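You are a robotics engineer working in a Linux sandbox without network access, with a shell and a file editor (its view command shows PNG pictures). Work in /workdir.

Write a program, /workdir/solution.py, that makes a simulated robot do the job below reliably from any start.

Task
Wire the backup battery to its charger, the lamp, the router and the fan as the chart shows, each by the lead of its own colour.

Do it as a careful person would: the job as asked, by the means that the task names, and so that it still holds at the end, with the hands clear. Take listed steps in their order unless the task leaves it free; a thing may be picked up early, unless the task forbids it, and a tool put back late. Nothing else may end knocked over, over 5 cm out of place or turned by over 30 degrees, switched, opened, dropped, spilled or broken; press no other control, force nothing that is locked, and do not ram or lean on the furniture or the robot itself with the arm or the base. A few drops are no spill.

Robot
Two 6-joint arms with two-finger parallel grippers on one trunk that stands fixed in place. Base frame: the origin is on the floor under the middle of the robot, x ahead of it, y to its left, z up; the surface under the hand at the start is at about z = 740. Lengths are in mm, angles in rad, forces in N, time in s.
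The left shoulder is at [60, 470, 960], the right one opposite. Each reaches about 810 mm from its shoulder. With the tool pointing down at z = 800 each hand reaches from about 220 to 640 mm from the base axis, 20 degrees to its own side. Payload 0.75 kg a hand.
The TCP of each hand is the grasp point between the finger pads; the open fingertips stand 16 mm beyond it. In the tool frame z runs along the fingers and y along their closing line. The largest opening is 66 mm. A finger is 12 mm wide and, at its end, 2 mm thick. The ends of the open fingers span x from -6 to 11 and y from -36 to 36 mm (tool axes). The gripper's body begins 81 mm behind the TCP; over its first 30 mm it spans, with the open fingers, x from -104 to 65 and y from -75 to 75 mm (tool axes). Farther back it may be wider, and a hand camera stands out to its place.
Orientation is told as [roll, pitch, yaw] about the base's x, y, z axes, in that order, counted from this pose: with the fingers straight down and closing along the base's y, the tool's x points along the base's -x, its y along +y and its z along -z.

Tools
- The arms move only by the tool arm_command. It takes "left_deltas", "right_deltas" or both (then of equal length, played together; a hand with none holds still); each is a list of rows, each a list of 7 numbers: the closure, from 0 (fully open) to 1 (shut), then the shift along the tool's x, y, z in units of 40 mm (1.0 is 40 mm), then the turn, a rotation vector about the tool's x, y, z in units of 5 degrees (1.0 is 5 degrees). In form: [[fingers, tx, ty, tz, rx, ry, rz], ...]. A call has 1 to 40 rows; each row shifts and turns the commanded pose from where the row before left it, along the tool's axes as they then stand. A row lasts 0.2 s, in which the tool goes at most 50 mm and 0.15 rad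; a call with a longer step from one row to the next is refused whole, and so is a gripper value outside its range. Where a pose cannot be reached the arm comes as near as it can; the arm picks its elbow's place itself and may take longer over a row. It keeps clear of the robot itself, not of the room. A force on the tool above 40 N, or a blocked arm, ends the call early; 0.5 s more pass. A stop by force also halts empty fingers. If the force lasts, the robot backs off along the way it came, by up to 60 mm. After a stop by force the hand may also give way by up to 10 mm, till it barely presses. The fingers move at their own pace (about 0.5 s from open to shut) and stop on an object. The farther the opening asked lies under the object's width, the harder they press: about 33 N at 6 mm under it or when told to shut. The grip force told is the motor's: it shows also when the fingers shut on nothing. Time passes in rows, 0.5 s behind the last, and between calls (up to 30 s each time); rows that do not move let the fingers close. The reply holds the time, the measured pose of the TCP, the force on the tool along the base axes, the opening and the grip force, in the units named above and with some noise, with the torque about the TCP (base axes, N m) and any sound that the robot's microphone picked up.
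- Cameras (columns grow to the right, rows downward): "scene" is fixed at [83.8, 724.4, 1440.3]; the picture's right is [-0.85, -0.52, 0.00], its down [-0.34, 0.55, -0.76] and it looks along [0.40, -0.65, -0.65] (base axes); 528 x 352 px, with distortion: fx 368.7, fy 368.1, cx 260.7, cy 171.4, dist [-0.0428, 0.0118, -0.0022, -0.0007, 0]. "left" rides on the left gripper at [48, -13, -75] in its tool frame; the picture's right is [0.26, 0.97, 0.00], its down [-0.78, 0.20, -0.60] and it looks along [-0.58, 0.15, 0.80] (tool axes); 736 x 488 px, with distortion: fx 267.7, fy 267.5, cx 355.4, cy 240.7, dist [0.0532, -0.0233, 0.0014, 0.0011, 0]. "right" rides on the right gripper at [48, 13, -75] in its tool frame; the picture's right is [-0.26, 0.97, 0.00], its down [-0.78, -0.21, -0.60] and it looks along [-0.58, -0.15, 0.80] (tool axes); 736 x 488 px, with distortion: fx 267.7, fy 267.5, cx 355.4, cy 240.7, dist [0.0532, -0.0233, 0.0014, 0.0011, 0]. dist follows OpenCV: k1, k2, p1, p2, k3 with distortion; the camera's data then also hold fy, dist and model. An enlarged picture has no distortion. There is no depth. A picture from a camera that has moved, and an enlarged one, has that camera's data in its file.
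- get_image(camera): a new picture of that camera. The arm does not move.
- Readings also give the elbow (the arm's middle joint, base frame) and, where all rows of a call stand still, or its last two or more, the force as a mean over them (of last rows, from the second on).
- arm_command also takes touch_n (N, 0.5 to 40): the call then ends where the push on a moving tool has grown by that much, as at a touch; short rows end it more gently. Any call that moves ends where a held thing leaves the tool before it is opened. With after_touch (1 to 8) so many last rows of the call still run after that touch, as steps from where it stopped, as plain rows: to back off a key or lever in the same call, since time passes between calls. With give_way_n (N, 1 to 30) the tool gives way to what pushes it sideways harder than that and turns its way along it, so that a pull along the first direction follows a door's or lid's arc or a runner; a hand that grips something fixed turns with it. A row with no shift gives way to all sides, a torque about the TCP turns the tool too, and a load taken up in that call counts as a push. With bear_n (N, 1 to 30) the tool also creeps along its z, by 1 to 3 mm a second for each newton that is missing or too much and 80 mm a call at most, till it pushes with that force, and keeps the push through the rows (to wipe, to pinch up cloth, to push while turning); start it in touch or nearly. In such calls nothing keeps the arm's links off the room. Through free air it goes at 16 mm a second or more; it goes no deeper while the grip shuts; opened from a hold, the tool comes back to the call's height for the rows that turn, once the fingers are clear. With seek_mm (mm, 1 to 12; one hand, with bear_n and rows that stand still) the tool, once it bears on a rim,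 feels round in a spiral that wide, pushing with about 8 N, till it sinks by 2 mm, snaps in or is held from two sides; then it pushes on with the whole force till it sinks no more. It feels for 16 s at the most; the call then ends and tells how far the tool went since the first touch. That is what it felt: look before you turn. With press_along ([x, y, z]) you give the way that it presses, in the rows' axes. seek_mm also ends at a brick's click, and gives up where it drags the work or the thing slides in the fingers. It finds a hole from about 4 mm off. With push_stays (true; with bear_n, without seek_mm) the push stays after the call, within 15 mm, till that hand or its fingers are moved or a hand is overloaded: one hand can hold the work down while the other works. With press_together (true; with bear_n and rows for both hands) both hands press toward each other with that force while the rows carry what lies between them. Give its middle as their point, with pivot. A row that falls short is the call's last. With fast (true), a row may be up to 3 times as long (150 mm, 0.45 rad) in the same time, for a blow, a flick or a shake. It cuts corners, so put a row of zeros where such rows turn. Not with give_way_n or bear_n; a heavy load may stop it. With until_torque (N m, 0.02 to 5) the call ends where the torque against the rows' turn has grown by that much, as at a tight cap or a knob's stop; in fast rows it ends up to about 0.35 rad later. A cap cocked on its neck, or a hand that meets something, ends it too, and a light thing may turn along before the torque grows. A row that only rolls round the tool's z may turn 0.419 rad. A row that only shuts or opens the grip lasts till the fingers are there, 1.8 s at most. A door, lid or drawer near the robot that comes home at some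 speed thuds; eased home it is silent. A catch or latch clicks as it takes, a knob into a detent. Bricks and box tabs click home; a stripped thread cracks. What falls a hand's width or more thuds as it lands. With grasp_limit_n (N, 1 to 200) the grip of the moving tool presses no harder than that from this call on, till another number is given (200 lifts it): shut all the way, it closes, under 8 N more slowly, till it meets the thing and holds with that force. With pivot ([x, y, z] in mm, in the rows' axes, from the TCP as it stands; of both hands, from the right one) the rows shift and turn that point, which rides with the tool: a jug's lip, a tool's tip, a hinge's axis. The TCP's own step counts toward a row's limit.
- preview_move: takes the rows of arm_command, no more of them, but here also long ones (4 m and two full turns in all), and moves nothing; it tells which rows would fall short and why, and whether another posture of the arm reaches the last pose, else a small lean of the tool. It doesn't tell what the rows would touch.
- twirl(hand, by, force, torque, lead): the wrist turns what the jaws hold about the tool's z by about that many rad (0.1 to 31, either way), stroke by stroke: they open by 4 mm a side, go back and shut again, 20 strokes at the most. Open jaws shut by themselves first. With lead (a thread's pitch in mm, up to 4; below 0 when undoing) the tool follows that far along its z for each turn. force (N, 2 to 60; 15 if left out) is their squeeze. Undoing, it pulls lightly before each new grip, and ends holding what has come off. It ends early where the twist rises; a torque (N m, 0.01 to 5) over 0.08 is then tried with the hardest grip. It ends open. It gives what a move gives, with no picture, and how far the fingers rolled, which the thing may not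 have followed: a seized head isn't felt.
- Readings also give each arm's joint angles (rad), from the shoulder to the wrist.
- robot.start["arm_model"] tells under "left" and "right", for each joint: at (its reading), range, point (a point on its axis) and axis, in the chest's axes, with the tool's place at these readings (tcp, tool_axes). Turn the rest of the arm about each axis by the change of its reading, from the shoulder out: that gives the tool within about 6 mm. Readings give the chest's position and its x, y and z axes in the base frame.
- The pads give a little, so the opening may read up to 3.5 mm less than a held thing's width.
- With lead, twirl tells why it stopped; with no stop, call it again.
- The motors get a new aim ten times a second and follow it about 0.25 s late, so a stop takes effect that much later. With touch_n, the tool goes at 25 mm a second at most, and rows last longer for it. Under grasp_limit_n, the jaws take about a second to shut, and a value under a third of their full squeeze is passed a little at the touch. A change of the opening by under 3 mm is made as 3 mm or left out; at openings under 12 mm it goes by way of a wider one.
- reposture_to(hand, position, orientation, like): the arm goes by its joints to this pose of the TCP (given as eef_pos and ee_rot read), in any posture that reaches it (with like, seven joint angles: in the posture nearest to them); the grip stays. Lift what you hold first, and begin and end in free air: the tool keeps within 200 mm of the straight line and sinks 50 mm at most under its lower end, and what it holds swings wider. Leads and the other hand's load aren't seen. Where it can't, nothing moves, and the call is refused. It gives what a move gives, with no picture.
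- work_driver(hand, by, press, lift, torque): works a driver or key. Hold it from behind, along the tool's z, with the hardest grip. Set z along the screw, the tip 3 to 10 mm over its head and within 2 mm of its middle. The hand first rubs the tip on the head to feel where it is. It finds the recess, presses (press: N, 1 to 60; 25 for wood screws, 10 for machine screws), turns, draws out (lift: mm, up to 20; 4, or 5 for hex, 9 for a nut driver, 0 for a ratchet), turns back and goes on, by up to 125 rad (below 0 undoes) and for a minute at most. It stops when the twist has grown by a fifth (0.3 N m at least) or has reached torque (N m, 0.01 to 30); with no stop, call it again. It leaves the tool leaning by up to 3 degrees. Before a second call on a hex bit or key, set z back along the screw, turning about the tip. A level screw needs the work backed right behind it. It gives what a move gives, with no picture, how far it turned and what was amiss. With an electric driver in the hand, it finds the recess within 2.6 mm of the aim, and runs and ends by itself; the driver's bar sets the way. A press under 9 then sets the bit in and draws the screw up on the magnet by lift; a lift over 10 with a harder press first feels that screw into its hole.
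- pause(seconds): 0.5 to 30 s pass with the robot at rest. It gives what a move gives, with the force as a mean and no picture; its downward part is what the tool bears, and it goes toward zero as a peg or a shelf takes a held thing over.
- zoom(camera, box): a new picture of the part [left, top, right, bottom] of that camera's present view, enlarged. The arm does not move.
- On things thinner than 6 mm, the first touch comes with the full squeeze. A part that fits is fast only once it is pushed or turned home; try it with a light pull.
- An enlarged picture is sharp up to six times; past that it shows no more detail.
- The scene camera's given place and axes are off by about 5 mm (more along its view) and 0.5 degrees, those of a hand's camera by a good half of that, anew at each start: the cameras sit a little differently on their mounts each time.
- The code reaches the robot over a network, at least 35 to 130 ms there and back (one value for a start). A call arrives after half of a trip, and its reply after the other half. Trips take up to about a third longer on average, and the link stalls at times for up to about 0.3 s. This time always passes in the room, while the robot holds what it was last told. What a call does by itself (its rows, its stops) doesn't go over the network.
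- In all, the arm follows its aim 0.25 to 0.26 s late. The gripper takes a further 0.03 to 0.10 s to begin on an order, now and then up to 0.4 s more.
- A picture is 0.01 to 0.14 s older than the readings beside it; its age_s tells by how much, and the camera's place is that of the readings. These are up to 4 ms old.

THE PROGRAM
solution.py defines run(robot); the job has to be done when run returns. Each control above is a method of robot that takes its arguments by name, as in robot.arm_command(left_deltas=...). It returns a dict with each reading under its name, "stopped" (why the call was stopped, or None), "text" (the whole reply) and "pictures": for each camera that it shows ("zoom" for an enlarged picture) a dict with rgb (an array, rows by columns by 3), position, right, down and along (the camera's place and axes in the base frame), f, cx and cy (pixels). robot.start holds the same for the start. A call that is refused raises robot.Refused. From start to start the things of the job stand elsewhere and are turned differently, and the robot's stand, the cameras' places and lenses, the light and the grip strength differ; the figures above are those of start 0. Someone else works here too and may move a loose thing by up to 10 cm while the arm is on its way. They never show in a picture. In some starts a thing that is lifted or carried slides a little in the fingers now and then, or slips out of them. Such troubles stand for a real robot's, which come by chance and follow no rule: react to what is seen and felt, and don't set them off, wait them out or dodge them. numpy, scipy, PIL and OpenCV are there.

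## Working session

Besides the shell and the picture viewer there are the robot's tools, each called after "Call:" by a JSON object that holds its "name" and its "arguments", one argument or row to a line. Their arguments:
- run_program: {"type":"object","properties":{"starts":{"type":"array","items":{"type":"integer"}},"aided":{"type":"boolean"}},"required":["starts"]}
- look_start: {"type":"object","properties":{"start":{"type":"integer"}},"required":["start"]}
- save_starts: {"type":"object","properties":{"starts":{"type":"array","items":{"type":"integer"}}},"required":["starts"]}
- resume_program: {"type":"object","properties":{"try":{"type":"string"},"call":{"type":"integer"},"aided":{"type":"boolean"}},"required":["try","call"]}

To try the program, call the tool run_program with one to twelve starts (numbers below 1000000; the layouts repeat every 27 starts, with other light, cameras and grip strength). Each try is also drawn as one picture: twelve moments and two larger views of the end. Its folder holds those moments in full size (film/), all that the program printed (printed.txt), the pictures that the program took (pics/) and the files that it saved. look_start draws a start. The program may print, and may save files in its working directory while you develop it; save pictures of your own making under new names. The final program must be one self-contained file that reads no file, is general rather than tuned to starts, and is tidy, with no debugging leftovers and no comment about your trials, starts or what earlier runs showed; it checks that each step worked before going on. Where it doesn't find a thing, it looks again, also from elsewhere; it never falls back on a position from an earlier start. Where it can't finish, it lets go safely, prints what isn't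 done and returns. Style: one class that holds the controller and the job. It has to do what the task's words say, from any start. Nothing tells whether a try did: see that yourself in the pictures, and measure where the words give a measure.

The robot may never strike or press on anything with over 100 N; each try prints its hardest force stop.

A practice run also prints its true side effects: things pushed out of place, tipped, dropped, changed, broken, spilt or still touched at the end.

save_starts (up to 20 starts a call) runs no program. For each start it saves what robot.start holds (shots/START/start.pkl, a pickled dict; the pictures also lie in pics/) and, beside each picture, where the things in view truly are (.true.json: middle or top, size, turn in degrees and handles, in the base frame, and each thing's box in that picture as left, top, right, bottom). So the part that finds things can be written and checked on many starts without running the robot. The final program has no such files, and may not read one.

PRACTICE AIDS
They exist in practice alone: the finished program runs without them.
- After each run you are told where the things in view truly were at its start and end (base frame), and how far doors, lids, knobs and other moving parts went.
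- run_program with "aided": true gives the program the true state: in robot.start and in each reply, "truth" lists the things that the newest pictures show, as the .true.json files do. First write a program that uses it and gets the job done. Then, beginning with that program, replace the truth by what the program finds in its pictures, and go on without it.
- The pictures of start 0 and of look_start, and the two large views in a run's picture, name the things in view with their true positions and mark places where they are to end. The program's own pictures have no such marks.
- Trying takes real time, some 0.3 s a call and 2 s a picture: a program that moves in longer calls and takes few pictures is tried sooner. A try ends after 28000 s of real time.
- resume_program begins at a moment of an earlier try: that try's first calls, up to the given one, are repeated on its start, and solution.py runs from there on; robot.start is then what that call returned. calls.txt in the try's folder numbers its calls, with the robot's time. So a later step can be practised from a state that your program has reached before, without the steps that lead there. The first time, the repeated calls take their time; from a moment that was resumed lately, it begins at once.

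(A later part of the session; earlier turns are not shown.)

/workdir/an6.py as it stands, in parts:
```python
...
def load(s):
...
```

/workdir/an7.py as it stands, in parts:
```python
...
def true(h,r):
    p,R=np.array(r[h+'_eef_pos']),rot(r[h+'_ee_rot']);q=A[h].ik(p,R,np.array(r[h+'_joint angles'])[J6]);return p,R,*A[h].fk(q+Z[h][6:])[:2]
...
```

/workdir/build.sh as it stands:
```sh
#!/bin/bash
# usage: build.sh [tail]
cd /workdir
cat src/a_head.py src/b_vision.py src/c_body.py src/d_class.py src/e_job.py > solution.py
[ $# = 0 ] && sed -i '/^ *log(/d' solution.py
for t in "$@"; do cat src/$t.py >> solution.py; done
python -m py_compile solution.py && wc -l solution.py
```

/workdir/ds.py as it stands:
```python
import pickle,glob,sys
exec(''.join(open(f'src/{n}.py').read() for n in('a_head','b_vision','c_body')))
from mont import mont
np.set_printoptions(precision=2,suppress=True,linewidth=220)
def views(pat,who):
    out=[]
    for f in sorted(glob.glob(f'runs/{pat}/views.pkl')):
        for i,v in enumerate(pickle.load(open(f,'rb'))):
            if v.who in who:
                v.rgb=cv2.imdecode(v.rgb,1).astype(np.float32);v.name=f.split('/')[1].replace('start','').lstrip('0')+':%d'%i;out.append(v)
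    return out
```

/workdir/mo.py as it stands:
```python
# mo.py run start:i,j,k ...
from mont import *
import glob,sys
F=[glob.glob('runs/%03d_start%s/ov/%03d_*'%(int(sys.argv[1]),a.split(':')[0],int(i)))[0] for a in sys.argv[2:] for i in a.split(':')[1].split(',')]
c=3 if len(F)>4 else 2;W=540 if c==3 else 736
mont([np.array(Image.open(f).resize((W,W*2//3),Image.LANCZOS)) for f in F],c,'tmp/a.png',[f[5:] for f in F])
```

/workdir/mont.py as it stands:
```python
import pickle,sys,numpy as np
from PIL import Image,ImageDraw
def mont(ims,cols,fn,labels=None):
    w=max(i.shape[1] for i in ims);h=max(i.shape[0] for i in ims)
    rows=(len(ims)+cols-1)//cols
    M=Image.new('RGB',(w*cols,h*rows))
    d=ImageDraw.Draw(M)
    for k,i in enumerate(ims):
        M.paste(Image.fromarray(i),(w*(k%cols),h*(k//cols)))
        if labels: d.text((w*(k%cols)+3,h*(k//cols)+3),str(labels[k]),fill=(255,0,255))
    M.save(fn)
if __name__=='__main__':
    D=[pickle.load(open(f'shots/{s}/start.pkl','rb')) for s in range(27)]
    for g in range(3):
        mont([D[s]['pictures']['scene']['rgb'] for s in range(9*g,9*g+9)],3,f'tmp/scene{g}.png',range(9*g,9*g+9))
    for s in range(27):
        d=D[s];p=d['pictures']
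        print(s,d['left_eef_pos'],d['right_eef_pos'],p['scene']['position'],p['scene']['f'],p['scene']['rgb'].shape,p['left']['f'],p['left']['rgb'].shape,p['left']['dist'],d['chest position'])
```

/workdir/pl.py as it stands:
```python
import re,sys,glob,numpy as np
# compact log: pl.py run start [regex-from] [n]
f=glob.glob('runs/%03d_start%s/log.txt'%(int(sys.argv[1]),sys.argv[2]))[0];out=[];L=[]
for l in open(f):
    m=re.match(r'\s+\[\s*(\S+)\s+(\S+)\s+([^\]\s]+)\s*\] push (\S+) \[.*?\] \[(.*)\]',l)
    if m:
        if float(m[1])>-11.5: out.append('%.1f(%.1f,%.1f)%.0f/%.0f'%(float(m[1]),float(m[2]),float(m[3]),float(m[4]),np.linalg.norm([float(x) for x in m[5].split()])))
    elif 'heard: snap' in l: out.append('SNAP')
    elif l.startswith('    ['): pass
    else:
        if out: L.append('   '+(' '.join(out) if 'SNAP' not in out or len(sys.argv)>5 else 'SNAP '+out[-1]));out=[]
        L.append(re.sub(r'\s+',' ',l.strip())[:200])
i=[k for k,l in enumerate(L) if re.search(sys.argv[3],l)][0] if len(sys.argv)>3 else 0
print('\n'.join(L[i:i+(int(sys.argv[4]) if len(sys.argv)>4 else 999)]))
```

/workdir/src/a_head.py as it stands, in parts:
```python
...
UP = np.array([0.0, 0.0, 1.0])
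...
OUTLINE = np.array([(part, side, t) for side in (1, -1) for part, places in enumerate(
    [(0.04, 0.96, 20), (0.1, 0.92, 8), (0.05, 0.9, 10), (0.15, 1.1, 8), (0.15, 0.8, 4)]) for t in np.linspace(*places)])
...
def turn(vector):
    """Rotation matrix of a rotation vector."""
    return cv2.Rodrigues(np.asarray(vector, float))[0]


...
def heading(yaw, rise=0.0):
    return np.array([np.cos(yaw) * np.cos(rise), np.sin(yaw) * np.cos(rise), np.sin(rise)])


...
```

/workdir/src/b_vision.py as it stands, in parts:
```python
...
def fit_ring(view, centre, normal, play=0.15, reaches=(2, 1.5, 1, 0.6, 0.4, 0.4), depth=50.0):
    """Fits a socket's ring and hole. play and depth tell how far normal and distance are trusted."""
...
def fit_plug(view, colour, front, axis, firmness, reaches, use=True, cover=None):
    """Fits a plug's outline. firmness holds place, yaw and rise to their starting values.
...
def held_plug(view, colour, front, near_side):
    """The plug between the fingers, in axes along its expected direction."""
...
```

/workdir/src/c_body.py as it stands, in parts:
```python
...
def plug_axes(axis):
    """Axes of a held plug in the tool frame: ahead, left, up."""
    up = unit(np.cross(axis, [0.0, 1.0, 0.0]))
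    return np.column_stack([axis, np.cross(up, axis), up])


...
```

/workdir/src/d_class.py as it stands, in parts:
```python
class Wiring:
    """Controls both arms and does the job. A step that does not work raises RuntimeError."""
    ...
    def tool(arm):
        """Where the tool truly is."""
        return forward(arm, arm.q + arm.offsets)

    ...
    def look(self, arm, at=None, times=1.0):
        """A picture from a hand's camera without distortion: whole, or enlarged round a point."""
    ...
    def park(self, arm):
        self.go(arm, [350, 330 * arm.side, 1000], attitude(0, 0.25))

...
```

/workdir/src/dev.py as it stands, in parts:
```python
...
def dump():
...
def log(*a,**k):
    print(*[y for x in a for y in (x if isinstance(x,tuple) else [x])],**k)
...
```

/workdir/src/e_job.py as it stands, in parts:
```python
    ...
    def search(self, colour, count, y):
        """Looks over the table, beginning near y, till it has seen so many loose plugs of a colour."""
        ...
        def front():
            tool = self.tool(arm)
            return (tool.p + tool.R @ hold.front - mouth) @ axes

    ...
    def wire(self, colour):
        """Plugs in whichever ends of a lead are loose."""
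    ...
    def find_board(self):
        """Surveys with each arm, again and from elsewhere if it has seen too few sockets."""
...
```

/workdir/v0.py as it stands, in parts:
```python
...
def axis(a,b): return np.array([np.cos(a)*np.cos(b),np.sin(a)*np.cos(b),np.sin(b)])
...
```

View /workdir/tmp/a.png

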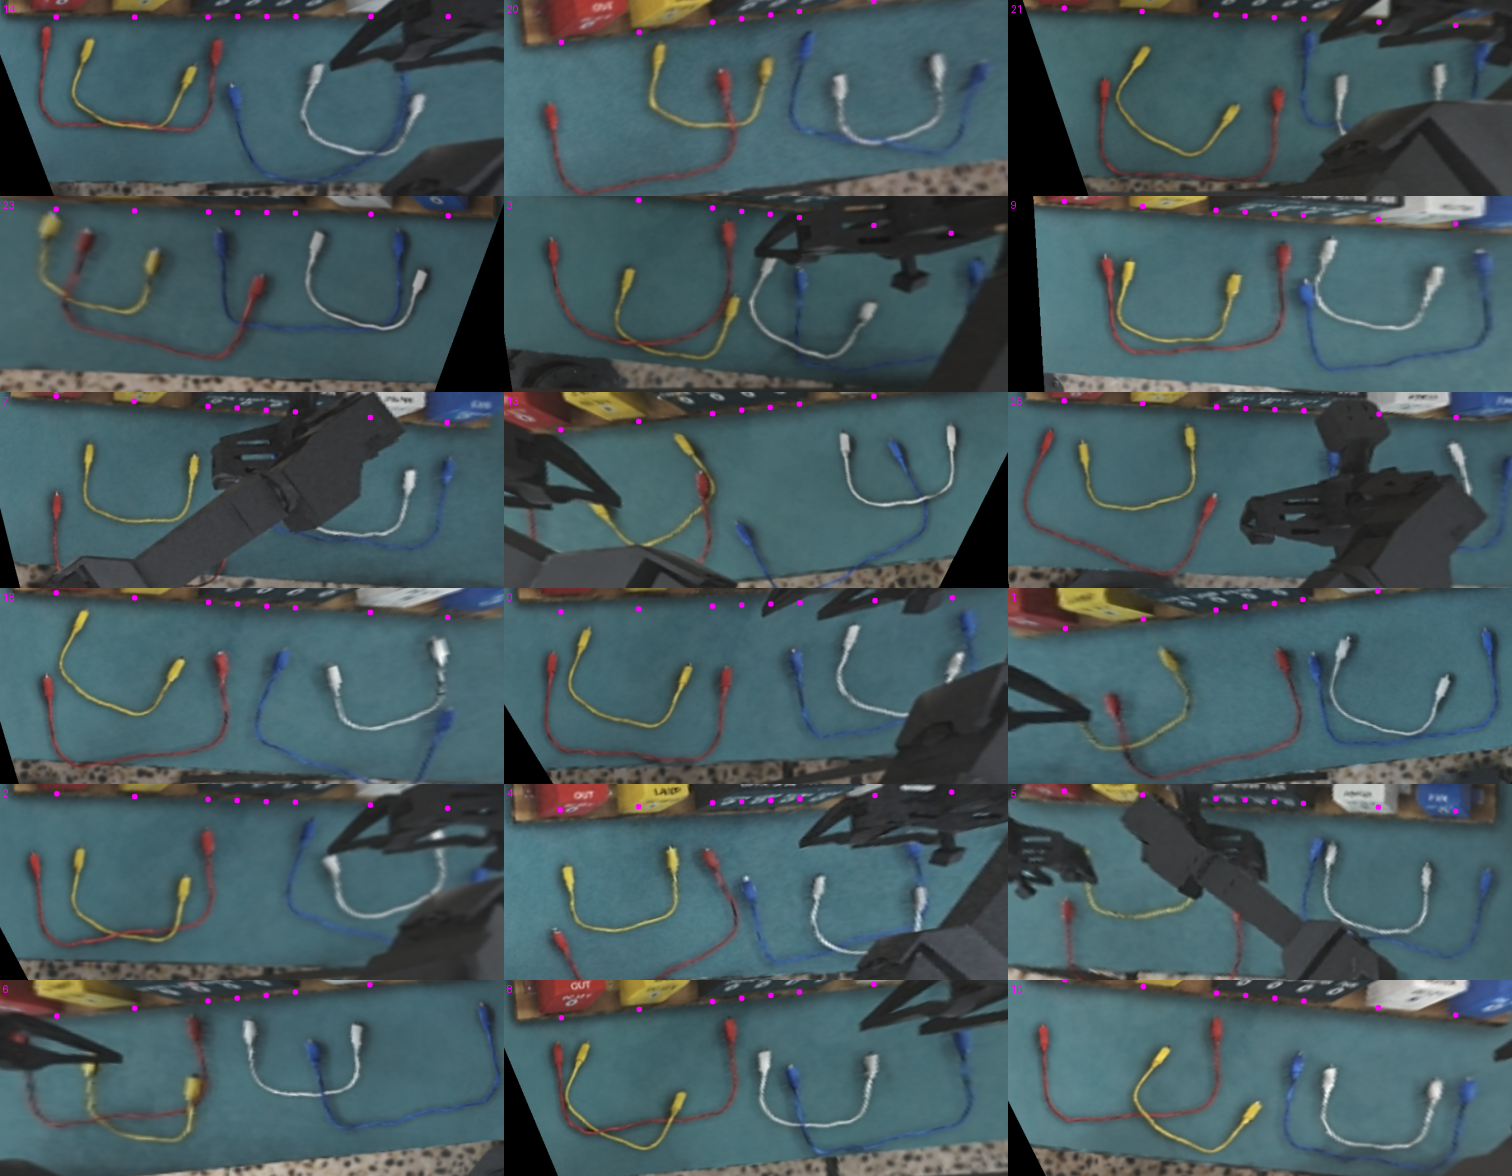

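```bash
cd /workdir && cat > tmp/x.py <<'E'
import json,glob,re,numpy as np
def truth(s):
    T={}
    for f in sorted(glob.glob('shots/%d/pics/*.true.json'%s)):
        for v in json.load(open(f)).values():
            if isinstance(v,list):
                for t in v:
                    if 'plug' in t['name']: T[tuple(t['centre'])]=t
    return T.values()
for lay in range(27):
    f=[f for f in sorted(glob.glob('runs/02[346-8]*/log.txt')) if int(re.search(r'start(\d+)',f)[1])%27==lay][-1];L=open(f).read().split('\n')
    b=np.array(re.findall(r'\[(.*?)\]',[l for l in L if re.match(r'\d+ \[',l)][-1])[0].split(),float);out=[]
    T=truth(lay)
    for t in T:
        p=np.array(t['centre']);x=(p-b[:3])@[np.cos(b[3]),np.sin(b[3]),0]+15;y=(p-b[:3])@[-np.sin(b[3]),np.cos(b[3]),0]
        if x>-80 and t['name'][0]!='r': out.append(('*' if abs(y)<135 else '')+'%s(%.0f,%.0f)'%(t['name'][0],x,y))
    print(lay,len(T),' '.join(out))
E
python tmp/x.py
```

```text
0 8 y(-56,315) w(-67,-158) b(-48,-364)
1 8 y(-62,164)
2 8 w(-47,-316) *b(-46,-93)
3 8 b(-64,-378)
4 8 y(-67,148) b(-62,-290)
5 8 *y(-66,115) w(-63,-138) *b(-52,-112)
6 8 y(-78,282) w(-73,-191) *w(-47,-2) b(-63,-419)
7 8 b(-79,-365) *b(-64,-56)
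8 8 y(-54,315)
9 8 w(-73,-295) *w(-39,-108) b(-40,-377)
10 8 
11 8 y(-39,155) w(-44,-338) w(-51,-148) b(-47,-381)
12 8 *w(-44,-125) b(-74,-379) *b(-73,-70)
13 8 *y(-42,125) w(-79,-348) w(-72,-158)
14 8 y(-49,288) b(-48,-275)
15 7 w(-70,-308) *w(-54,-120) *b(-39,-83)
16 8 *w(-49,-28) b(-70,-417)
17 8 w(-70,-298)
18 8 y(-39,309) w(-57,-324)
19 8 w(-68,-146) b(-59,-399) *b(-61,-90)
20 8 y(-31,194) *y(-77,10) *b(-45,-66)
21 8 y(-65,205) w(-80,-327) b(-38,-403) *b(-31,-94)
22 8 w(-69,-158)
23 8 y(-35,337) *w(-49,-127) b(-45,-269) *b(-54,41)
24 8 *b(-50,-79)
25 8 y(-40,345) y(-57,156) b(-71,-294)
26 8 y(-74,322) y(-38,135) w(-48,-337) b(-72,-429) *b(-64,-119)
```

```bash
cd /workdir && python pl.py 028 52 '== 3' 32 1; python pl.py 028 48 '== 2' 30 1 | cut -c1-420; python pl.py 028 77 '== 3' 28 1| cut -c1-420; ls runs/028_start52/ov | grep -n 'seat\|push\|gap' | head -12 | tr '\n' ' '
```

```text
== 3 yellow left t 275.4 [515.07 79.19 746.53] [ 0.98 -0.21 -0.01] 0.55 11.9 [ 0.83 0.7 1.43 -0.55 0.62 1.01]
hover [514.59 79.64 746.45] moved [-0.48 0.42 -0.11] 0.98
down [ 3.28 -0.42 -0.43 -0.63]
cross [-103. -100.] 0 [ 1.16 -0.11 -0.63] skew 0.0
grip 11.5 31.3
held [-10.54 0.51 20.85] change [-2.13 0.51 0.69] [ 1. 0.01 -0.02] 0.93
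entry 3.2 -0.5 [ 0.93 0.85 1.26 -0.39 0.33 1.29]
held [-10.18 0.45 20.4 ] change [-0.54 -0.06 0.19] [ 1. 0. -0.01] 0.98
ring [ 0.35 0.7 -0.38] 0.94 0.72
   -11.4(-1.7,0.1)1/5 -11.2(-1.2,-0.1)2/6 -10.0(-0.1,0.1)2/16 -9.5(-0.1,-0.1)2/26 -9.4(-0.5,-0.5)4/27 -9.1(-0.4,-0.5)6/27 -8.3(-0.2,-0.3)8/18 -7.8(-0.5,-0.3)10/25 -7.4(-0.6,-0.2)12/24 -6.6(-1.1,-1.0)14/35 -6.3(-1.0,-1.1)15/35
>> t=335 stopped in row 3 (left hand): the force on the tool passed its limit at 40 N (the readings are from after the stop); the commanded pose is now the measured one
   -6.2(-0.8,-1.3)17/7
>> t=336 stopped in row 3 (left hand): the force on the tool passed its limit at 40 N (the readings are from after the stop); the commanded pose is now the measured one
   -5.4(-1.4,-1.9)22/3 -4.3(-1.6,-2.0)27/24 -4.2(-1.7,-2.0)28/38
>> t=339 stopped in row 2 (left hand): the force on the tool passed its limit at 40 N (the readings are from after the stop); the commanded pose is now the measured one
   -4.5(-1.2,-1.9)30/13
>> miss 3 namespace(home=False, inside=np.True_, firm=np.True_)
seen 3 0.97 6.8
seen 3 0.94 5.5
boot right [-0.88 0. 0.48] 0.19999999999999996 [ 0.94 0.73 1.42 -0.56 0.65 1.48] [3.18 3.56 2.4 ]
grip 0.0 24.5
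The yellow lead: the fingers missed their grip.
== 1 yellow left t 385.3 [503.38 177.04 746.09] [ 0.95 0.32 -0.02] 0.55 9.2 [ 0.8 0.62 1.59 2.43 -0.81 -1.55]
hover [502.27 177.77 746.36] moved [-1.05 0.56 0.08] 0.95
down [ 2.52 -0.6 -0.59 -0.33]
cross [-103. -87.] 0 [ 0.25 0.48 -0.33] skew -0.0
grip 11.5 30.8
held [-11.51 0.57 21.48] change [-0.97 0.57 0.66] [ 1. 0.01 -0.01] 1.0
entry 2.2 -0.7 [ 0.55 0.56 1.93 2.2 0.33 -1.45]
held [-11.12 0.46 21.03] change [-0.57 -0.1 0.17] [ 1. 0. -0.] 0.87
ring [ 0.03 0.66 -0.34] 1.0 0.57
   -10.5(-0.1,0.5)1/8 -9.4(-0.3,-0.4)1/13 -8.8(-0.1,-0.4)2/12 -7.0(-0.0,-0.2)3/15 -6.0(-0.6,-0.8)4/17 -6.0(-0.7,-0.8)5/17 -5.5(-0.8,-0.9)7/17 -5.0(-0.7,-0.9)9/19 -4.7(-0.7,-1.0)11/25 -2.6(0.4,0.4)13/18 SNAP -1.0(0.4,0.9)13/22 -0.0(0.2,0.3)13/27
== 2 red left t 77.4 [358.39 -53.85 746.03] [ 1. -0.06 -0.01] 0.55 8.5 [ 1.25 0.87 1.1 2.54 -1.03 -1.68]
hover [357.35 -53.59 744.87] moved [-1.04 0.2 -1.19] 0.98
down [ 1.04 -0.07 -0.14 -1.98]
cross 0 [-0.14 -1.09 -1.98] skew 0.0
grip 11.5 28.2
held [-12.28 -0.82 22.45] change [ 0.19 -0.82 0.24] [ 1. 0.01 -0. ] 0.93
entry 0.2 0.0 [ 1.01 0.64 1.56 2.44 -0.73 -1.7 ]
held [-12.18 -0.77 22.45] change [-0.08 0.05 -0.05] [1. 0. 0.] 0.96
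ring [ 0.63 2.02 -1.28] 1.0 0.78
   -11.2(0.5,-0.8)2/13 -11.2(0.5,-0.8)2/16 -10.3(0.2,-0.2)4/6 -10.3(0.1,-0.2)4/18 -10.2(0.1,-0.3)6/23 -10.2(0.2,-0.3)8/18 -8.2(-0.3,1.1)11/21 -7.5(-0.6,0.6)11/26 -7.2(-0.6,0.3)12/27 -6.8(-0.5,-0.4)14/23 -6.5(-0.4,-0.3)16/26 -5.7(-0.3,-0.2)18/29 -3.8(-0.3,0.4)20/31 -1.3(-0.3,1.5)20/32 1.2(-0.3,2.5)19/34 3.1(-0.4,2.9)19/34
>> miss 2 namespace(home=False, inside=np.True_, firm=np.False_)
seen 2 0.97 6.2
seen 2 0.96 6.2
seen 2 0.96 6.2
boot left [-0.88 0. 0.48] 0.0 [ 1.03 0.64 1.58 2.51 -0.74 -1.72] [ 0.64 -0.44 2.33]
grip 0.0 20.3
The red lead: the fingers missed their grip.
== 0 red left t 183.7 [376.92 255.68 746.48] [ 0.99 -0.1 -0.01] 0.55 1.0 [ 0.81 0.19 2.38 1.92 -0.37 -1.31]
hover [377.41 254.96 746.19] moved [ 0.48 -0.85 -0.2 ] 0.92
down [ 2.08 0.8 -0.21 -0.3 -0.28]
cross 0 [ 1.85 -0.32 -0.28] skew 0.0
grip 11.5 27.7
held [-9.94 -0.77 20.94] change [-2.59 -0.77 0.31] [ 1. 0.01 -0.02] 0.96
entry 0.3 0.2 [ 0.56 0.28 2.28 1.88 -0.44 -1.56]
held [-9.87 -0.75 20.89] change [-0.08 0.02 -0. ] [ 1. 0. -0.] 0.93
ring [-0.24 1.18 0.06] 1.0 0.42
   -11.0(-1.1,-0.5)0/9 -10.0(-0.5,-0.4)0/10 -9.1(-0.7,-0.6)0/12 -8.6(-0.8,-0.8)2/15 -7.2(-0.2,-0.2)3/15 -6.7(-0.2,-0.3)4/15 -6.5(-0.1,-0.2)6/16 -6.1(-0.1,-0.2)8/21 -5.2(-0.0,-0.3)10/20 -4.1(0.0,-0.5)11/22 -2.8(0.0,-0.1)12/20 SNAP -1.6(-0.1,-0.2)13/22 -0.9(-0.1,-0.3)14/27
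== 3 yellow left t 259.8 [328.48 24.37 746.77] [ 0.83 -0.56 -0.01] 0.45 5.9 [ 1.13 0.5 1.77 -0.46 0.52 0.9 ]
hover [327.38 24.34 745.39] moved [-1.13 -0.08 -1.39] 0.97
down [ 1.86 0.28 -0.98]
== 3 yellow left t 219.5 [457.01 98.28 747.36] [ 0.95 -0.31 -0. ] 0.55 10.1 [ 0.88 0.54 1.74 2.48 -0.47 -2.04]
hover [458.29 99.21 747.47] moved [1.26 0.84 0.23] 0.97
down [3.52 1.23 0.7 0.7 0.59]
cross [-99. -87.] 0 [ 2.16 -1.7 0.59] skew 0.0
grip 11.5 32.8
held [-9.23 3.25 21.61] change [-2.84 3.25 -0.64] [ 1. 0. -0.01] 0.91
entry 2.1 -0.4 [ 0.97 0.82 1.26 2.6 -0.48 -1.67]
held [-8.78 3.16 21.05] change [-0.68 -0.09 0.24] [ 1. 0. -0.01] 0.95
ring [ 1.23 -2.08 -1.25] 0.96 0.74
   -11.5(-0.6,0.1)0/18 -11.3(-0.4,-0.1)1/17 -10.2(-0.1,-0.3)2/20 -9.9(-0.4,-0.3)3/20 -9.4(-0.2,0.0)5/17 -9.0(-0.1,0.1)7/21 -7.9(0.0,0.3)9/24 -6.9(-0.4,-0.5)10/26 -6.8(-0.5,-0.6)11/32 -6.9(-0.5,-0.6)13/25 -6.2(-0.5,-0.9)16/33 -6.1(-0.6,-0.9)17/30 -5.6(-0.7,-0.8)20/30 -5.4(-0.7,-0.7)22/29
>> t=284 stopped in row 3 (left hand): the force on the tool passed its limit at 40 N (the readings are from after the stop); the commanded pose is now the measured one
   -5.1(-0.7,-0.8)24/7
>> t=285 stopped in row 3 (left hand): the force on the tool passed its limit at 40 N (the readings are from after the stop); the commanded pose is now the measured one
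   -4.6(-0.4,-0.7)29/6
>> miss 3 namespace(home=False, inside=np.True_, firm=np.True_)
seen 3 0.97 5.7
seen 3 0.96 5.6
boot right [-0.88 0. 0.48] 0.19999999999999996 [ 0.96 0.72 1.42 -0.54 0.62 1.41] [-0.5 1.65 -1.14]
grip 5.6 32.8
   -8.6(0.3,-1.9)0/20 -8.7(0.5,-2.1)2/20 -8.6(0.8,-2.4)5/23 -8.4(0.9,-2.5)7/9 -8.4(1.0,-2.5)9/18 -8.4(1.0,-2.5)12/17 -8.3(1.0,-2.5)14/29 -8.2(2.2,-2.5)16/16 -8.3(2.1,-2.5)19/26 -8.1(2.0,-2.5)21/24 -8.1(2.1,-2.5)23/27 -8.1(2.3,-2.3)26/33 -8.0(2.5,-1.9)28/30 -7.9(2.8,-1.5)30/36
>> t=333 stopped in row 3 (right hand): the force on the tool passed its limit at 40 N (the readings are from after the stop); the commanded pose is now the measured one
   -7.8(2.7,-2.0)33/2 -7.9(3.8,-0.7)38/39
>> t=336 stopped in row 2 (right hand): the force on the tool passed its limit at 40 N (the readings are from after the stop); the commanded pose is now the measured one
   -8.0(3.4,-0.8)40/1
>> pushed 3 namespace(home=False, inside=np.False_, firm=np.True_)
The yellow lead: the plug does not go home.
== 1 yellow left t 355.0 [484.22 181.04 746.71] [ 0.96 0.27 -0.01] 0.55 2.7 [ 0.82 0.57 1.69 -0.74 0.76 1.61]
hover [483.73 181.67 747.77] moved [-0.44 0.47 0.86] 0.97
38:037_seat_l_340.jpg 39:038_gap_at_r_355.jpg 40:039_gap_at_r_357.jpg 41:040_push_home_r_365.jpg 72:071_gap_at_r_748.jpg 73:072_gap_at_r_751.jpg 74:073_gap_at_r_754.jpg 75:074_gap_at_r_756.jpg 76:075_gap_at_r_759.jpg 77:076_gap_at_r_761.jpg 78:077_push_home_r_769.jpg 79:078_gap_at_r_781.jpg 
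```

```bash
cd /workdir && ls runs/028_start48/ov | grep 'seat\|push\|gap' | head -6 | tr '\n' ' '; python mo.py 028 52:37,38,40 48:21,22,25
```

```text
022_seat_l_145.jpg 023_gap_at_l_152.jpg 024_gap_at_l_154.jpg 025_gap_at_l_156.jpg 026_push_home_l_165.jpg 087_gap_at_r_822.jpg 
```

View /workdir/tmp/a.png

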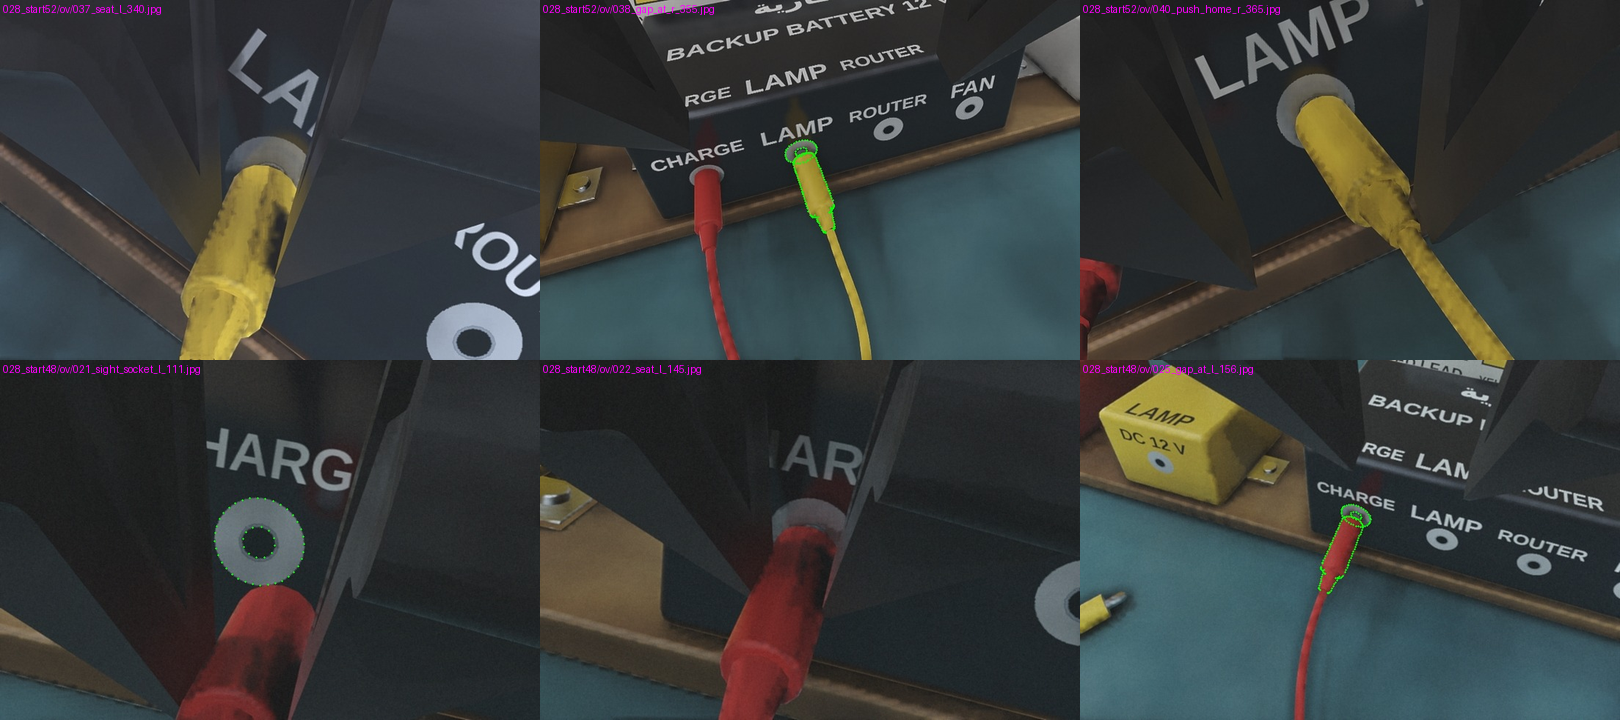

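```bash
cd /workdir && cat > src/t6.py <<'E'


# ---- experiment: pictures during the press
_s2=Wiring.send
def send(self,arm,aims,*a,**k):
    r=_s2(self,arm,aims,*a,**k);f=sys._getframe(1)
    if f.f_code.co_name=='press_in':
        L=f.f_locals
        if L['front']()[0]>-14:
            v=self.look(arm,L['mouth']-heading(L['yaw'])*18,3);v.who='press';v.pr=dict(hold=L['hold'],mouth=L['mouth'],push=L['push'],roll=L['roll'],yaw=L['yaw'],front=L['front'](),snap='heard: snap' in self.reply['text'],F=np.array(self.reply[arm.hand+'_wrist_force']),q=arm.q,aim=arm.aim,side=arm.side,ran=r)
    return r
Wiring.send=send
def work(self):
    self.find_board()
    for c in ("red","yellow"): self.wire(c)
    print('DONE',self.home)
    for arm in self.arms: self.park(arm)
Wiring.work=work
E
./build.sh dev t6
```

```text
1398 solution.py
```

Call:
{"name": "run_program", "arguments": {
  "starts": [48,52,77,25,23,78]
}}

```text
start 48: the program ran to its end; ended at 362 s after 287 calls; force stops 0; side effects: none; picture: runs/029_start48/film.png
truly, at the start (base frame, mm): red lead middle [242.0, 109.0, 742.0]; red plug middle [365.0, 258.0, 746.0], turned -93.0 degrees; red plug middle [348.0, -52.0, 746.0], turned -93.0 degrees; yellow lead middle [304.0, 158.0, 743.0]; yellow plug middle [426.0, 192.0, 746.0], turned -124.0 degrees; yellow plug middle [320.0, 33.0, 746.0], turned -124.0 degrees; white lead middle [297.0, -253.0, 744.0]; white plug middle [390.0, -339.0, 746.0], turned -86.0 degrees; white plug middle [371.0, -164.0, 747.0], turned -95.0 degrees; blue lead middle [324.0, -256.0, 743.0]; blue plug middle [429.0, -416.0, 746.0], turned -95.0 degrees; blue plug middle [448.0, -108.0, 746.0], turned -93.0 degrees
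truly, at the end (base frame, mm): red lead middle [398.0, 206.0, 759.0]; red plug middle [499.0, 338.0, 782.0], turned -93.0 degrees; red plug middle [489.0, 66.0, 782.0], turned -91.0 degrees; yellow lead middle [409.0, 112.0, 766.0]; yellow plug middle [494.0, 198.0, 782.0], turned -92.0 degrees; yellow plug middle [487.0, 14.0, 782.0], turned -92.0 degrees; white lead middle [297.0, -253.0, 744.0]; white plug middle [390.0, -339.0, 746.0], turned -86.0 degrees; white plug middle [371.0, -164.0, 747.0], turned -95.0 degrees; blue lead middle [324.0, -256.0, 743.0]; blue plug middle [429.0, -416.0, 746.0], turned -95.0 degrees; blue plug middle [448.0, -108.0, 746.0], turned -93.0 degrees
DONE {0, 1, 2, 3}

start 52: the program ran to its end; ended at 420 s after 304 calls; force stops 1, the hardest at 40 N; side effects: none; picture: runs/029_start52/film.png
truly, at the start (base frame, mm): red lead middle [314.0, 173.0, 742.0]; red plug middle [451.0, 309.0, 746.0], turned -98.0 degrees; red plug middle [405.0, 3.0, 746.0], turned -98.0 degrees; yellow lead middle [432.0, 191.0, 743.0]; yellow plug middle [530.0, 270.0, 746.0], turned -100.0 degrees; yellow plug middle [496.0, 83.0, 746.0], turned -100.0 degrees; white lead middle [323.0, -228.0, 743.0]; white plug middle [440.0, -275.0, 746.0], turned -63.0 degrees; white plug middle [353.0, -106.0, 746.0], turned -63.0 degrees; blue lead middle [311.0, -222.0, 742.0]; blue plug middle [442.0, -364.0, 746.0], turned -84.0 degrees; blue plug middle [410.0, -56.0, 746.0], turned -84.0 degrees
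truly, at the end (base frame, mm): red lead middle [435.0, 140.0, 763.0]; red plug middle [567.0, 273.0, 782.0], turned -96.0 degrees; red plug middle [543.0, 2.0, 782.0], turned -95.0 degrees; yellow lead middle [463.0, 45.0, 769.0]; yellow plug middle [555.0, 133.0, 781.0], turned -96.0 degrees; yellow plug middle [538.0, -50.0, 781.0], turned -96.0 degrees; white lead middle [323.0, -228.0, 743.0]; white plug middle [440.0, -275.0, 746.0], turned -63.0 degrees; white plug middle [353.0, -106.0, 746.0], turned -63.0 degrees; blue lead middle [311.0, -222.0, 742.0]; blue plug middle [442.0, -364.0, 746.0], turned -84.0 degrees; blue plug middle [410.0, -56.0, 746.0], turned -84.0 degrees
The yellow lead: another lead is caught in the fingers.
   >> t=328 stopped in row 5 (left hand): the force on the tool passed
DONE {0, 1, 2, 3}

start 77: the program ran to its end; ended at 368 s after 293 calls; force stops 0; side effects: none; picture: runs/029_start77/film.png
truly, at the start (base frame, mm): red lead middle [329.0, 109.0, 744.0]; red plug middle [476.0, 219.0, 746.0], turned -110.0 degrees; red plug middle [400.0, -80.0, 747.0], turned -113.0 degrees; yellow lead middle [392.0, 216.0, 743.0]; yellow plug middle [501.0, 281.0, 746.0], turned -108.0 degrees; yellow plug middle [442.0, 100.0, 746.0], turned -108.0 degrees; white lead middle [368.0, -245.0, 744.0]; white plug middle [413.0, -362.0, 746.0], turned -110.0 degrees; white plug middle [478.0, -183.0, 746.0], turned -109.0 degrees; blue lead middle [361.0, -170.0, 742.0]; blue plug middle [479.0, -325.0, 746.0], turned -93.0 degrees; blue plug middle [476.0, -15.0, 746.0], turned -90.0 degrees
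truly, at the end (base frame, mm): red lead middle [411.0, 156.0, 754.0]; red plug middle [535.0, 288.0, 782.0], turned -92.0 degrees; red plug middle [528.0, 16.0, 782.0], turned -91.0 degrees; yellow lead middle [446.0, 56.0, 771.0]; yellow plug middle [531.0, 148.0, 782.0], turned -91.0 degrees; yellow plug middle [527.0, -36.0, 782.0], turned -92.0 degrees; white lead middle [368.0, -245.0, 744.0]; white plug middle [413.0, -362.0, 746.0], turned -110.0 degrees; white plug middle [478.0, -183.0, 746.0], turned -109.0 degrees; blue lead middle [361.0, -170.0, 742.0]; blue plug middle [479.0, -325.0, 746.0], turned -93.0 degrees; blue plug middle [476.0, -15.0, 746.0], turned -90.0 degrees
DONE {0, 1, 2, 3}

start 25: the program ran to its end; ended at 422 s after 307 calls; force stops 1, the hardest at 40 N; side effects: none; picture: runs/029_start25/film.png
truly, at the start (base frame, mm): red lead middle [314.0, 173.0, 742.0]; red plug middle [451.0, 309.0, 746.0], turned -98.0 degrees; red plug middle [405.0, 3.0, 746.0], turned -98.0 degrees; yellow lead middle [432.0, 191.0, 743.0]; yellow plug middle [530.0, 270.0, 746.0], turned -100.0 degrees; yellow plug middle [496.0, 83.0, 746.0], turned -100.0 degrees; white lead middle [323.0, -228.0, 743.0]; white plug middle [440.0, -275.0, 746.0], turned -63.0 degrees; white plug middle [353.0, -106.0, 746.0], turned -63.0 degrees; blue lead middle [311.0, -222.0, 742.0]; blue plug middle [442.0, -364.0, 746.0], turned -84.0 degrees; blue plug middle [410.0, -56.0, 746.0], turned -84.0 degrees
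truly, at the end (base frame, mm): red lead middle [436.0, 142.0, 763.0]; red plug middle [567.0, 273.0, 782.0], turned -96.0 degrees; red plug middle [543.0, 2.0, 781.0], turned -95.0 degrees; yellow lead middle [463.0, 45.0, 769.0]; yellow plug middle [555.0, 133.0, 781.0], turned -96.0 degrees; yellow plug middle [539.0, -50.0, 782.0], turned -95.0 degrees; white lead middle [323.0, -228.0, 743.0]; white plug middle [440.0, -275.0, 746.0], turned -63.0 degrees; white plug middle [353.0, -106.0, 746.0], turned -63.0 degrees; blue lead middle [311.0, -222.0, 742.0]; blue plug middle [442.0, -364.0, 746.0], turned -84.0 degrees; blue plug middle [410.0, -56.0, 746.0], turned -84.0 degrees
   >> t=214 stopped in row 3 (left hand): the force on the tool passed
The yellow lead: another lead is caught in the fingers.
DONE {0, 1, 2, 3}

start 23: the program ran to its end; ended at 431 s after 312 calls; force stops 1, the hardest at 40 N; side effects: none; picture: runs/029_start23/film.png
truly, at the start (base frame, mm): red lead middle [329.0, 109.0, 744.0]; red plug middle [476.0, 219.0, 746.0], turned -110.0 degrees; red plug middle [400.0, -80.0, 747.0], turned -113.0 degrees; yellow lead middle [392.0, 216.0, 743.0]; yellow plug middle [501.0, 281.0, 746.0], turned -108.0 degrees; yellow plug middle [442.0, 100.0, 746.0], turned -108.0 degrees; white lead middle [368.0, -245.0, 744.0]; white plug middle [413.0, -362.0, 746.0], turned -110.0 degrees; white plug middle [478.0, -183.0, 746.0], turned -109.0 degrees; blue lead middle [361.0, -170.0, 742.0]; blue plug middle [479.0, -325.0, 746.0], turned -93.0 degrees; blue plug middle [476.0, -15.0, 746.0], turned -90.0 degrees
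truly, at the end (base frame, mm): red lead middle [411.0, 147.0, 766.0]; red plug middle [528.0, 16.0, 782.0], turned -91.0 degrees; yellow lead middle [445.0, 57.0, 774.0]; yellow plug middle [531.0, 148.0, 782.0], turned -92.0 degrees; yellow plug middle [527.0, -36.0, 782.0], turned -91.0 degrees; white lead middle [368.0, -245.0, 744.0]; white plug middle [413.0, -362.0, 746.0], turned -110.0 degrees; white plug middle [478.0, -183.0, 746.0], turned -109.0 degrees; blue lead middle [361.0, -170.0, 742.0]; blue plug middle [479.0, -325.0, 746.0], turned -93.0 degrees; blue plug middle [476.0, -15.0, 746.0], turned -90.0 degrees
The yellow lead: the plug cannot be made out in the fingers.
   >> t=347 stopped in row 2 (right hand): the force on the tool passe
DONE {0, 1, 2, 3}

start 78: the program ran to its end; ended at 408 s after 310 calls; force stops 0; side effects: none; picture: runs/029_start78/film.png
truly, at the start (base frame, mm): red lead middle [259.0, 172.0, 742.0]; red plug middle [328.0, 352.0, 746.0], turned -74.0 degrees; red plug middle [412.0, 54.0, 746.0], turned -74.0 degrees; yellow lead middle [314.0, 250.0, 743.0]; yellow plug middle [419.0, 319.0, 746.0], turned -105.0 degrees; yellow plug middle [368.0, 136.0, 746.0], turned -105.0 degrees; white lead middle [267.0, -170.0, 743.0]; white plug middle [320.0, -288.0, 746.0], turned -111.0 degrees; white plug middle [368.0, -115.0, 746.0], turned -116.0 degrees; blue lead middle [262.0, -181.0, 742.0]; blue plug middle [330.0, -366.0, 746.0], turned -112.0 degrees; blue plug middle [416.0, -69.0, 746.0], turned -103.0 degrees
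truly, at the end (base frame, mm): red lead middle [384.0, 227.0, 755.0]; red plug middle [516.0, 349.0, 781.0], turned -96.0 degrees; red plug middle [486.0, 78.0, 782.0], turned -96.0 degrees; yellow lead middle [408.0, 127.0, 769.0]; yellow plug middle [501.0, 210.0, 782.0], turned -97.0 degrees; yellow plug middle [481.0, 27.0, 782.0], turned -96.0 degrees; white lead middle [267.0, -170.0, 743.0]; white plug middle [320.0, -288.0, 746.0], turned -111.0 degrees; white plug middle [368.0, -115.0, 746.0], turned -116.0 degrees; blue lead middle [262.0, -181.0, 742.0]; blue plug middle [330.0, -366.0, 746.0], turned -112.0 degrees; blue plug middle [416.0, -69.0, 746.0], turned -103.0 degrees
>> miss 3 namespace(home=False, inside=np.False_, firm=np.False_)
DONE {0, 1, 2, 3}
```

```bash
cd /workdir && cat > pa.py <<'E'
from ds import *
import copy
from multiprocessing import Pool
def one(pat):
    V=views(pat,['press']);P=[];last=None
    for v in V:
        r=v.pr;hold=r['hold']
        if last is None or not np.allclose(last,r['mouth']): P.append(dict(name=v.name,roll=r['roll'],q=r['q'],side=r['side'],k=int(np.argmin([np.linalg.norm(m-r['mouth']) for m,_ in v.sockets])),rows=[]));axes=plug_axes(hold.axis);g=(hold.front@axes,heading(0))
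        last=r['mouth'];tool=v.tool;A=turn(UP*r['yaw'])@turn([r['roll'],0,0]);S=np.array([1,r['side'],1])
        ring=fit_ring(v,r['mouth'],heading(r['yaw']),0.01,(2,1.5,1,.6,.4,.4),0.3)
        w=copy.copy(v);w.p,w.R=(v.p-tool.p)@tool.R@axes,(tool.R@axes).T@v.R
        part,side,t=OUTLINE.T
        use=np.where(side==r['side'],(part!=0)&((part!=2)|(t<0.55)),(part!=0)|(t<0.4)|(t>0.85))
        pl=fit_plug(w,hold.colour,*g,np.diag([0.1,0.2,0.1,10,2])**2,(1.5,1.2,1,.8,.6,.4,.4),use)
        if pl.match<.75: pl=max([pl,held_plug(w,hold.colour,hold.front@axes,r['side'])],key=lambda p:p.match)
        g=(pl.front,pl.axis)
        read=(tool.p+tool.R@hold.front-r['mouth'])@A*S
        ax=tool.R@hold.axis@A*S
        P[-1]['rows'].append(np.r_[r['push'],read,np.degrees(ax[1:]),(pl.front-hold.front@axes)*S,np.degrees((pl.axis*S)[1:]),pl.match,(ring.centre-r['mouth'])@A*S,ring.rim,r['snap']])
    return P
if __name__=='__main__':
    P=sum(Pool(3).map(one,[f.split('/')[1] for f in sorted(glob.glob('runs/%s_*'%sys.argv[1]))]),[])
    pickle.dump(P,open('tmp/press%s.pkl'%sys.argv[1],'wb'))
    for p in P:
        R=np.array(p['rows']);i=int(np.argmax(R[:,-1]))-1 if R[:,-1].any() else -1;r=R[i];e=R[-1]
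        print('%-9s k%d %4.1f q%.2f | push %2.0f read %4.1f %4.1f %4.1f ang %4.1f %4.1f | slip %4.1f %4.1f %4.1f piv %4.1f %4.1f m%.1f | ring %4.1f %4.1f %4.1f r%.1f | end piv %4.1f up %4.1f'%(p['name'],p['k'],p['roll'],p['q'][1],*r[:-1],e[10],e[3]))
E
python pa.py 029
```

```text
29_23:21  k2  0.4 q0.94 | push 13 read -3.5  0.0  0.2 ang -0.2 -0.3 | slip -1.4 -0.3  0.6 piv -0.2 -0.5 m0.8 | ring  0.1 -0.1 -0.6 r0.5 | end piv -0.9 up  0.2
29_23:40  k0  0.0 q0.52 | push  8 read -3.1  0.0  0.0 ang -0.1 -0.2 | slip  0.3  0.1  0.0 piv  0.1  0.7 m0.9 | ring -0.1 -0.1 -0.1 r0.4 | end piv  0.7 up  0.1
29_23:63  k3  0.2 q0.87 | push 18 read -3.4 -0.8  0.4 ang -0.7  0.2 | slip -0.9  0.1  0.2 piv  0.6 -0.6 m0.8 | ring -0.4  0.2 -0.8 r0.1 | end piv -0.3 up  0.5
29_23:84  k1 -0.8 q0.67 | push 10 read -2.7  0.0 -0.3 ang  0.1 -0.2 | slip -0.6 -0.1  0.5 piv -0.1  0.3 m0.9 | ring  0.1 -0.0 -0.3 r0.3 | end piv  0.0 up -0.3
29_25:21  k0  0.0 q0.64 | push  6 read -3.0 -0.1  0.1 ang  0.0  0.0 | slip  0.0  0.0  0.0 piv  0.1  0.1 m1.0 | ring -0.2 -0.2 -0.1 r0.4 | end piv  0.5 up -0.0
29_25:37  k2 -0.3 q0.94 | push 20 read -3.9 -0.4  0.1 ang -0.1  0.1 | slip -0.1 -0.1  0.5 piv -0.2  2.8 m0.9 | ring  0.1 -0.3 -0.1 r0.4 | end piv  2.5 up  0.2
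29_25:65  k3 -0.5 q1.01 | push  9 read -4.1 -0.4  0.1 ang  0.6 -0.3 | slip -0.1  0.1  0.3 piv  0.4  0.7 m1.0 | ring -0.1 -0.1 -0.2 r0.4 | end piv  0.7 up  0.0
29_25:82  k1 -0.7 q0.71 | push 15 read -3.5  0.0 -0.6 ang  0.2 -0.4 | slip -0.1 -0.1  0.7 piv -0.5  1.7 m0.9 | ring  0.2 -0.3 -0.1 r0.3 | end piv  1.5 up -0.7
29_48:22  k2  0.0 q0.77 | push 17 read -5.4 -0.4  0.3 ang  0.4 -0.1 | slip -0.6 -0.1  0.4 piv -0.0  0.5 m0.9 | ring -0.4 -0.3  0.0 r0.5 | end piv  0.8 up  0.4
29_48:42  k0  0.2 q0.43 | push 11 read -2.5  0.2  0.1 ang  0.0 -0.1 | slip -1.1 -0.3  0.6 piv -0.4 -0.2 m0.9 | ring  0.2 -0.1  0.1 r0.5 | end piv  0.2 up -0.1
29_48:61  k3 -0.2 q0.83 | push 11 read -5.4 -0.3  0.6 ang  0.4 -0.3 | slip  0.2  0.1 -0.1 piv  0.2  0.4 m0.9 | ring  0.4  0.2 -0.3 r0.5 | end piv  0.4 up  0.5
29_48:78  k1  0.6 q0.76 | push 11 read -3.4 -0.1  0.1 ang  0.2 -0.2 | slip -0.0 -0.0  0.1 piv -0.0  0.2 m0.9 | ring -0.4  0.6 -0.1 r0.2 | end piv -0.3 up  0.1
29_52:21  k0  0.0 q0.65 | push  7 read -3.3 -0.4  0.0 ang  0.2 -0.4 | slip  0.2  0.0  0.0 piv -0.1  0.5 m1.0 | ring  0.4 -0.4 -0.3 r0.5 | end piv  0.5 up -0.2
29_52:37  k2 -0.3 q0.94 | push 14 read -3.9 -1.0  0.1 ang  0.1 -0.3 | slip -0.6 -0.1  0.3 piv -0.0  0.5 m0.9 | ring -0.2 -0.8 -0.5 r0.5 | end piv  0.5 up  0.2
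29_52:62  k3 -0.5 q1.02 | push 19 read -4.1 -0.8 -0.6 ang -0.3 -0.3 | slip -1.7  0.0  0.4 piv  0.1  2.2 m0.9 | ring -0.0 -0.8 -0.5 r0.4 | end piv  1.5 up  0.1
29_52:83  k1 -0.7 q0.72 | push 10 read -2.6 -0.4 -0.5 ang -0.3 -0.5 | slip  0.2  0.1  0.3 piv -0.1  2.6 m0.8 | ring  0.1 -0.6 -0.2 r0.3 | end piv  1.2 up -0.1
29_77:21  k2  0.4 q0.95 | push 18 read -4.0  0.3  0.4 ang -0.1 -0.1 | slip -0.7 -0.3  0.4 piv -0.5 -0.1 m0.9 | ring  0.1  0.1 -0.4 r0.3 | end piv -0.4 up  0.2
29_77:42  k0  0.1 q0.54 | push 14 read -2.4 -0.1 -0.1 ang -0.4 -0.3 | slip  0.2  0.1  0.1 piv  0.0  1.0 m0.9 | ring -0.2 -0.3  0.1 r0.4 | end piv  1.0 up -0.2
29_77:64  k3 -0.4 q0.99 | push 21 read -5.4 -0.4 -0.1 ang -0.4 -0.1 | slip -0.5 -0.0  0.6 piv  0.2  3.0 m0.9 | ring -0.0 -0.3 -0.1 r0.4 | end piv -1.0 up  1.3
29_77:86  k1 -0.8 q0.67 | push  6 read -2.3 -0.4 -0.1 ang -0.1 -0.1 | slip  0.5  0.3 -0.0 piv  0.4  0.8 m0.9 | ring -0.7 -0.4  0.0 r0.3 | end piv  0.8 up -0.1
29_78:21  k2  0.0 q0.73 | push  5 read -4.0  0.6  0.9 ang -0.0  0.1 | slip -0.9 -0.3  0.4 piv -0.4 -0.2 m0.9 | ring  0.2  0.6  0.1 r0.4 | end piv  0.1 up  0.7
29_78:37  k0  0.2 q0.43 | push  4 read -3.3  0.7  0.1 ang  0.3 -0.1 | slip -0.4 -0.1  0.4 piv -0.2  0.6 m0.9 | ring  0.2  0.6  0.2 r0.4 | end piv  0.8 up  0.0
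29_78:52  k1 -0.6 q0.52 | push 18 read -3.4  0.1  0.9 ang  0.2 -0.0 | slip -0.7  0.2  0.1 piv  0.7 -1.4 m0.8 | ring  0.5  0.4  0.1 r0.2 | end piv -0.7 up  0.7
29_78:74  k3 -0.1 q0.79 | push 11 read -9.2  0.1 -0.2 ang  0.4 -0.5 | slip  0.6  0.2 -0.2 piv  0.0  0.6 m0.9 | ring -0.1  0.8 -0.0 r0.4 | end piv  0.6 up -0.2
29_78:86  k3 -0.1 q0.79 | push 13 read -5.1  0.7  0.3 ang  0.1 -0.2 | slip -0.5 -0.0  0.4 piv  0.2  0.1 m0.9 | ring -0.2  0.8  0.1 r0.5 | end piv  0.2 up  0.4
```

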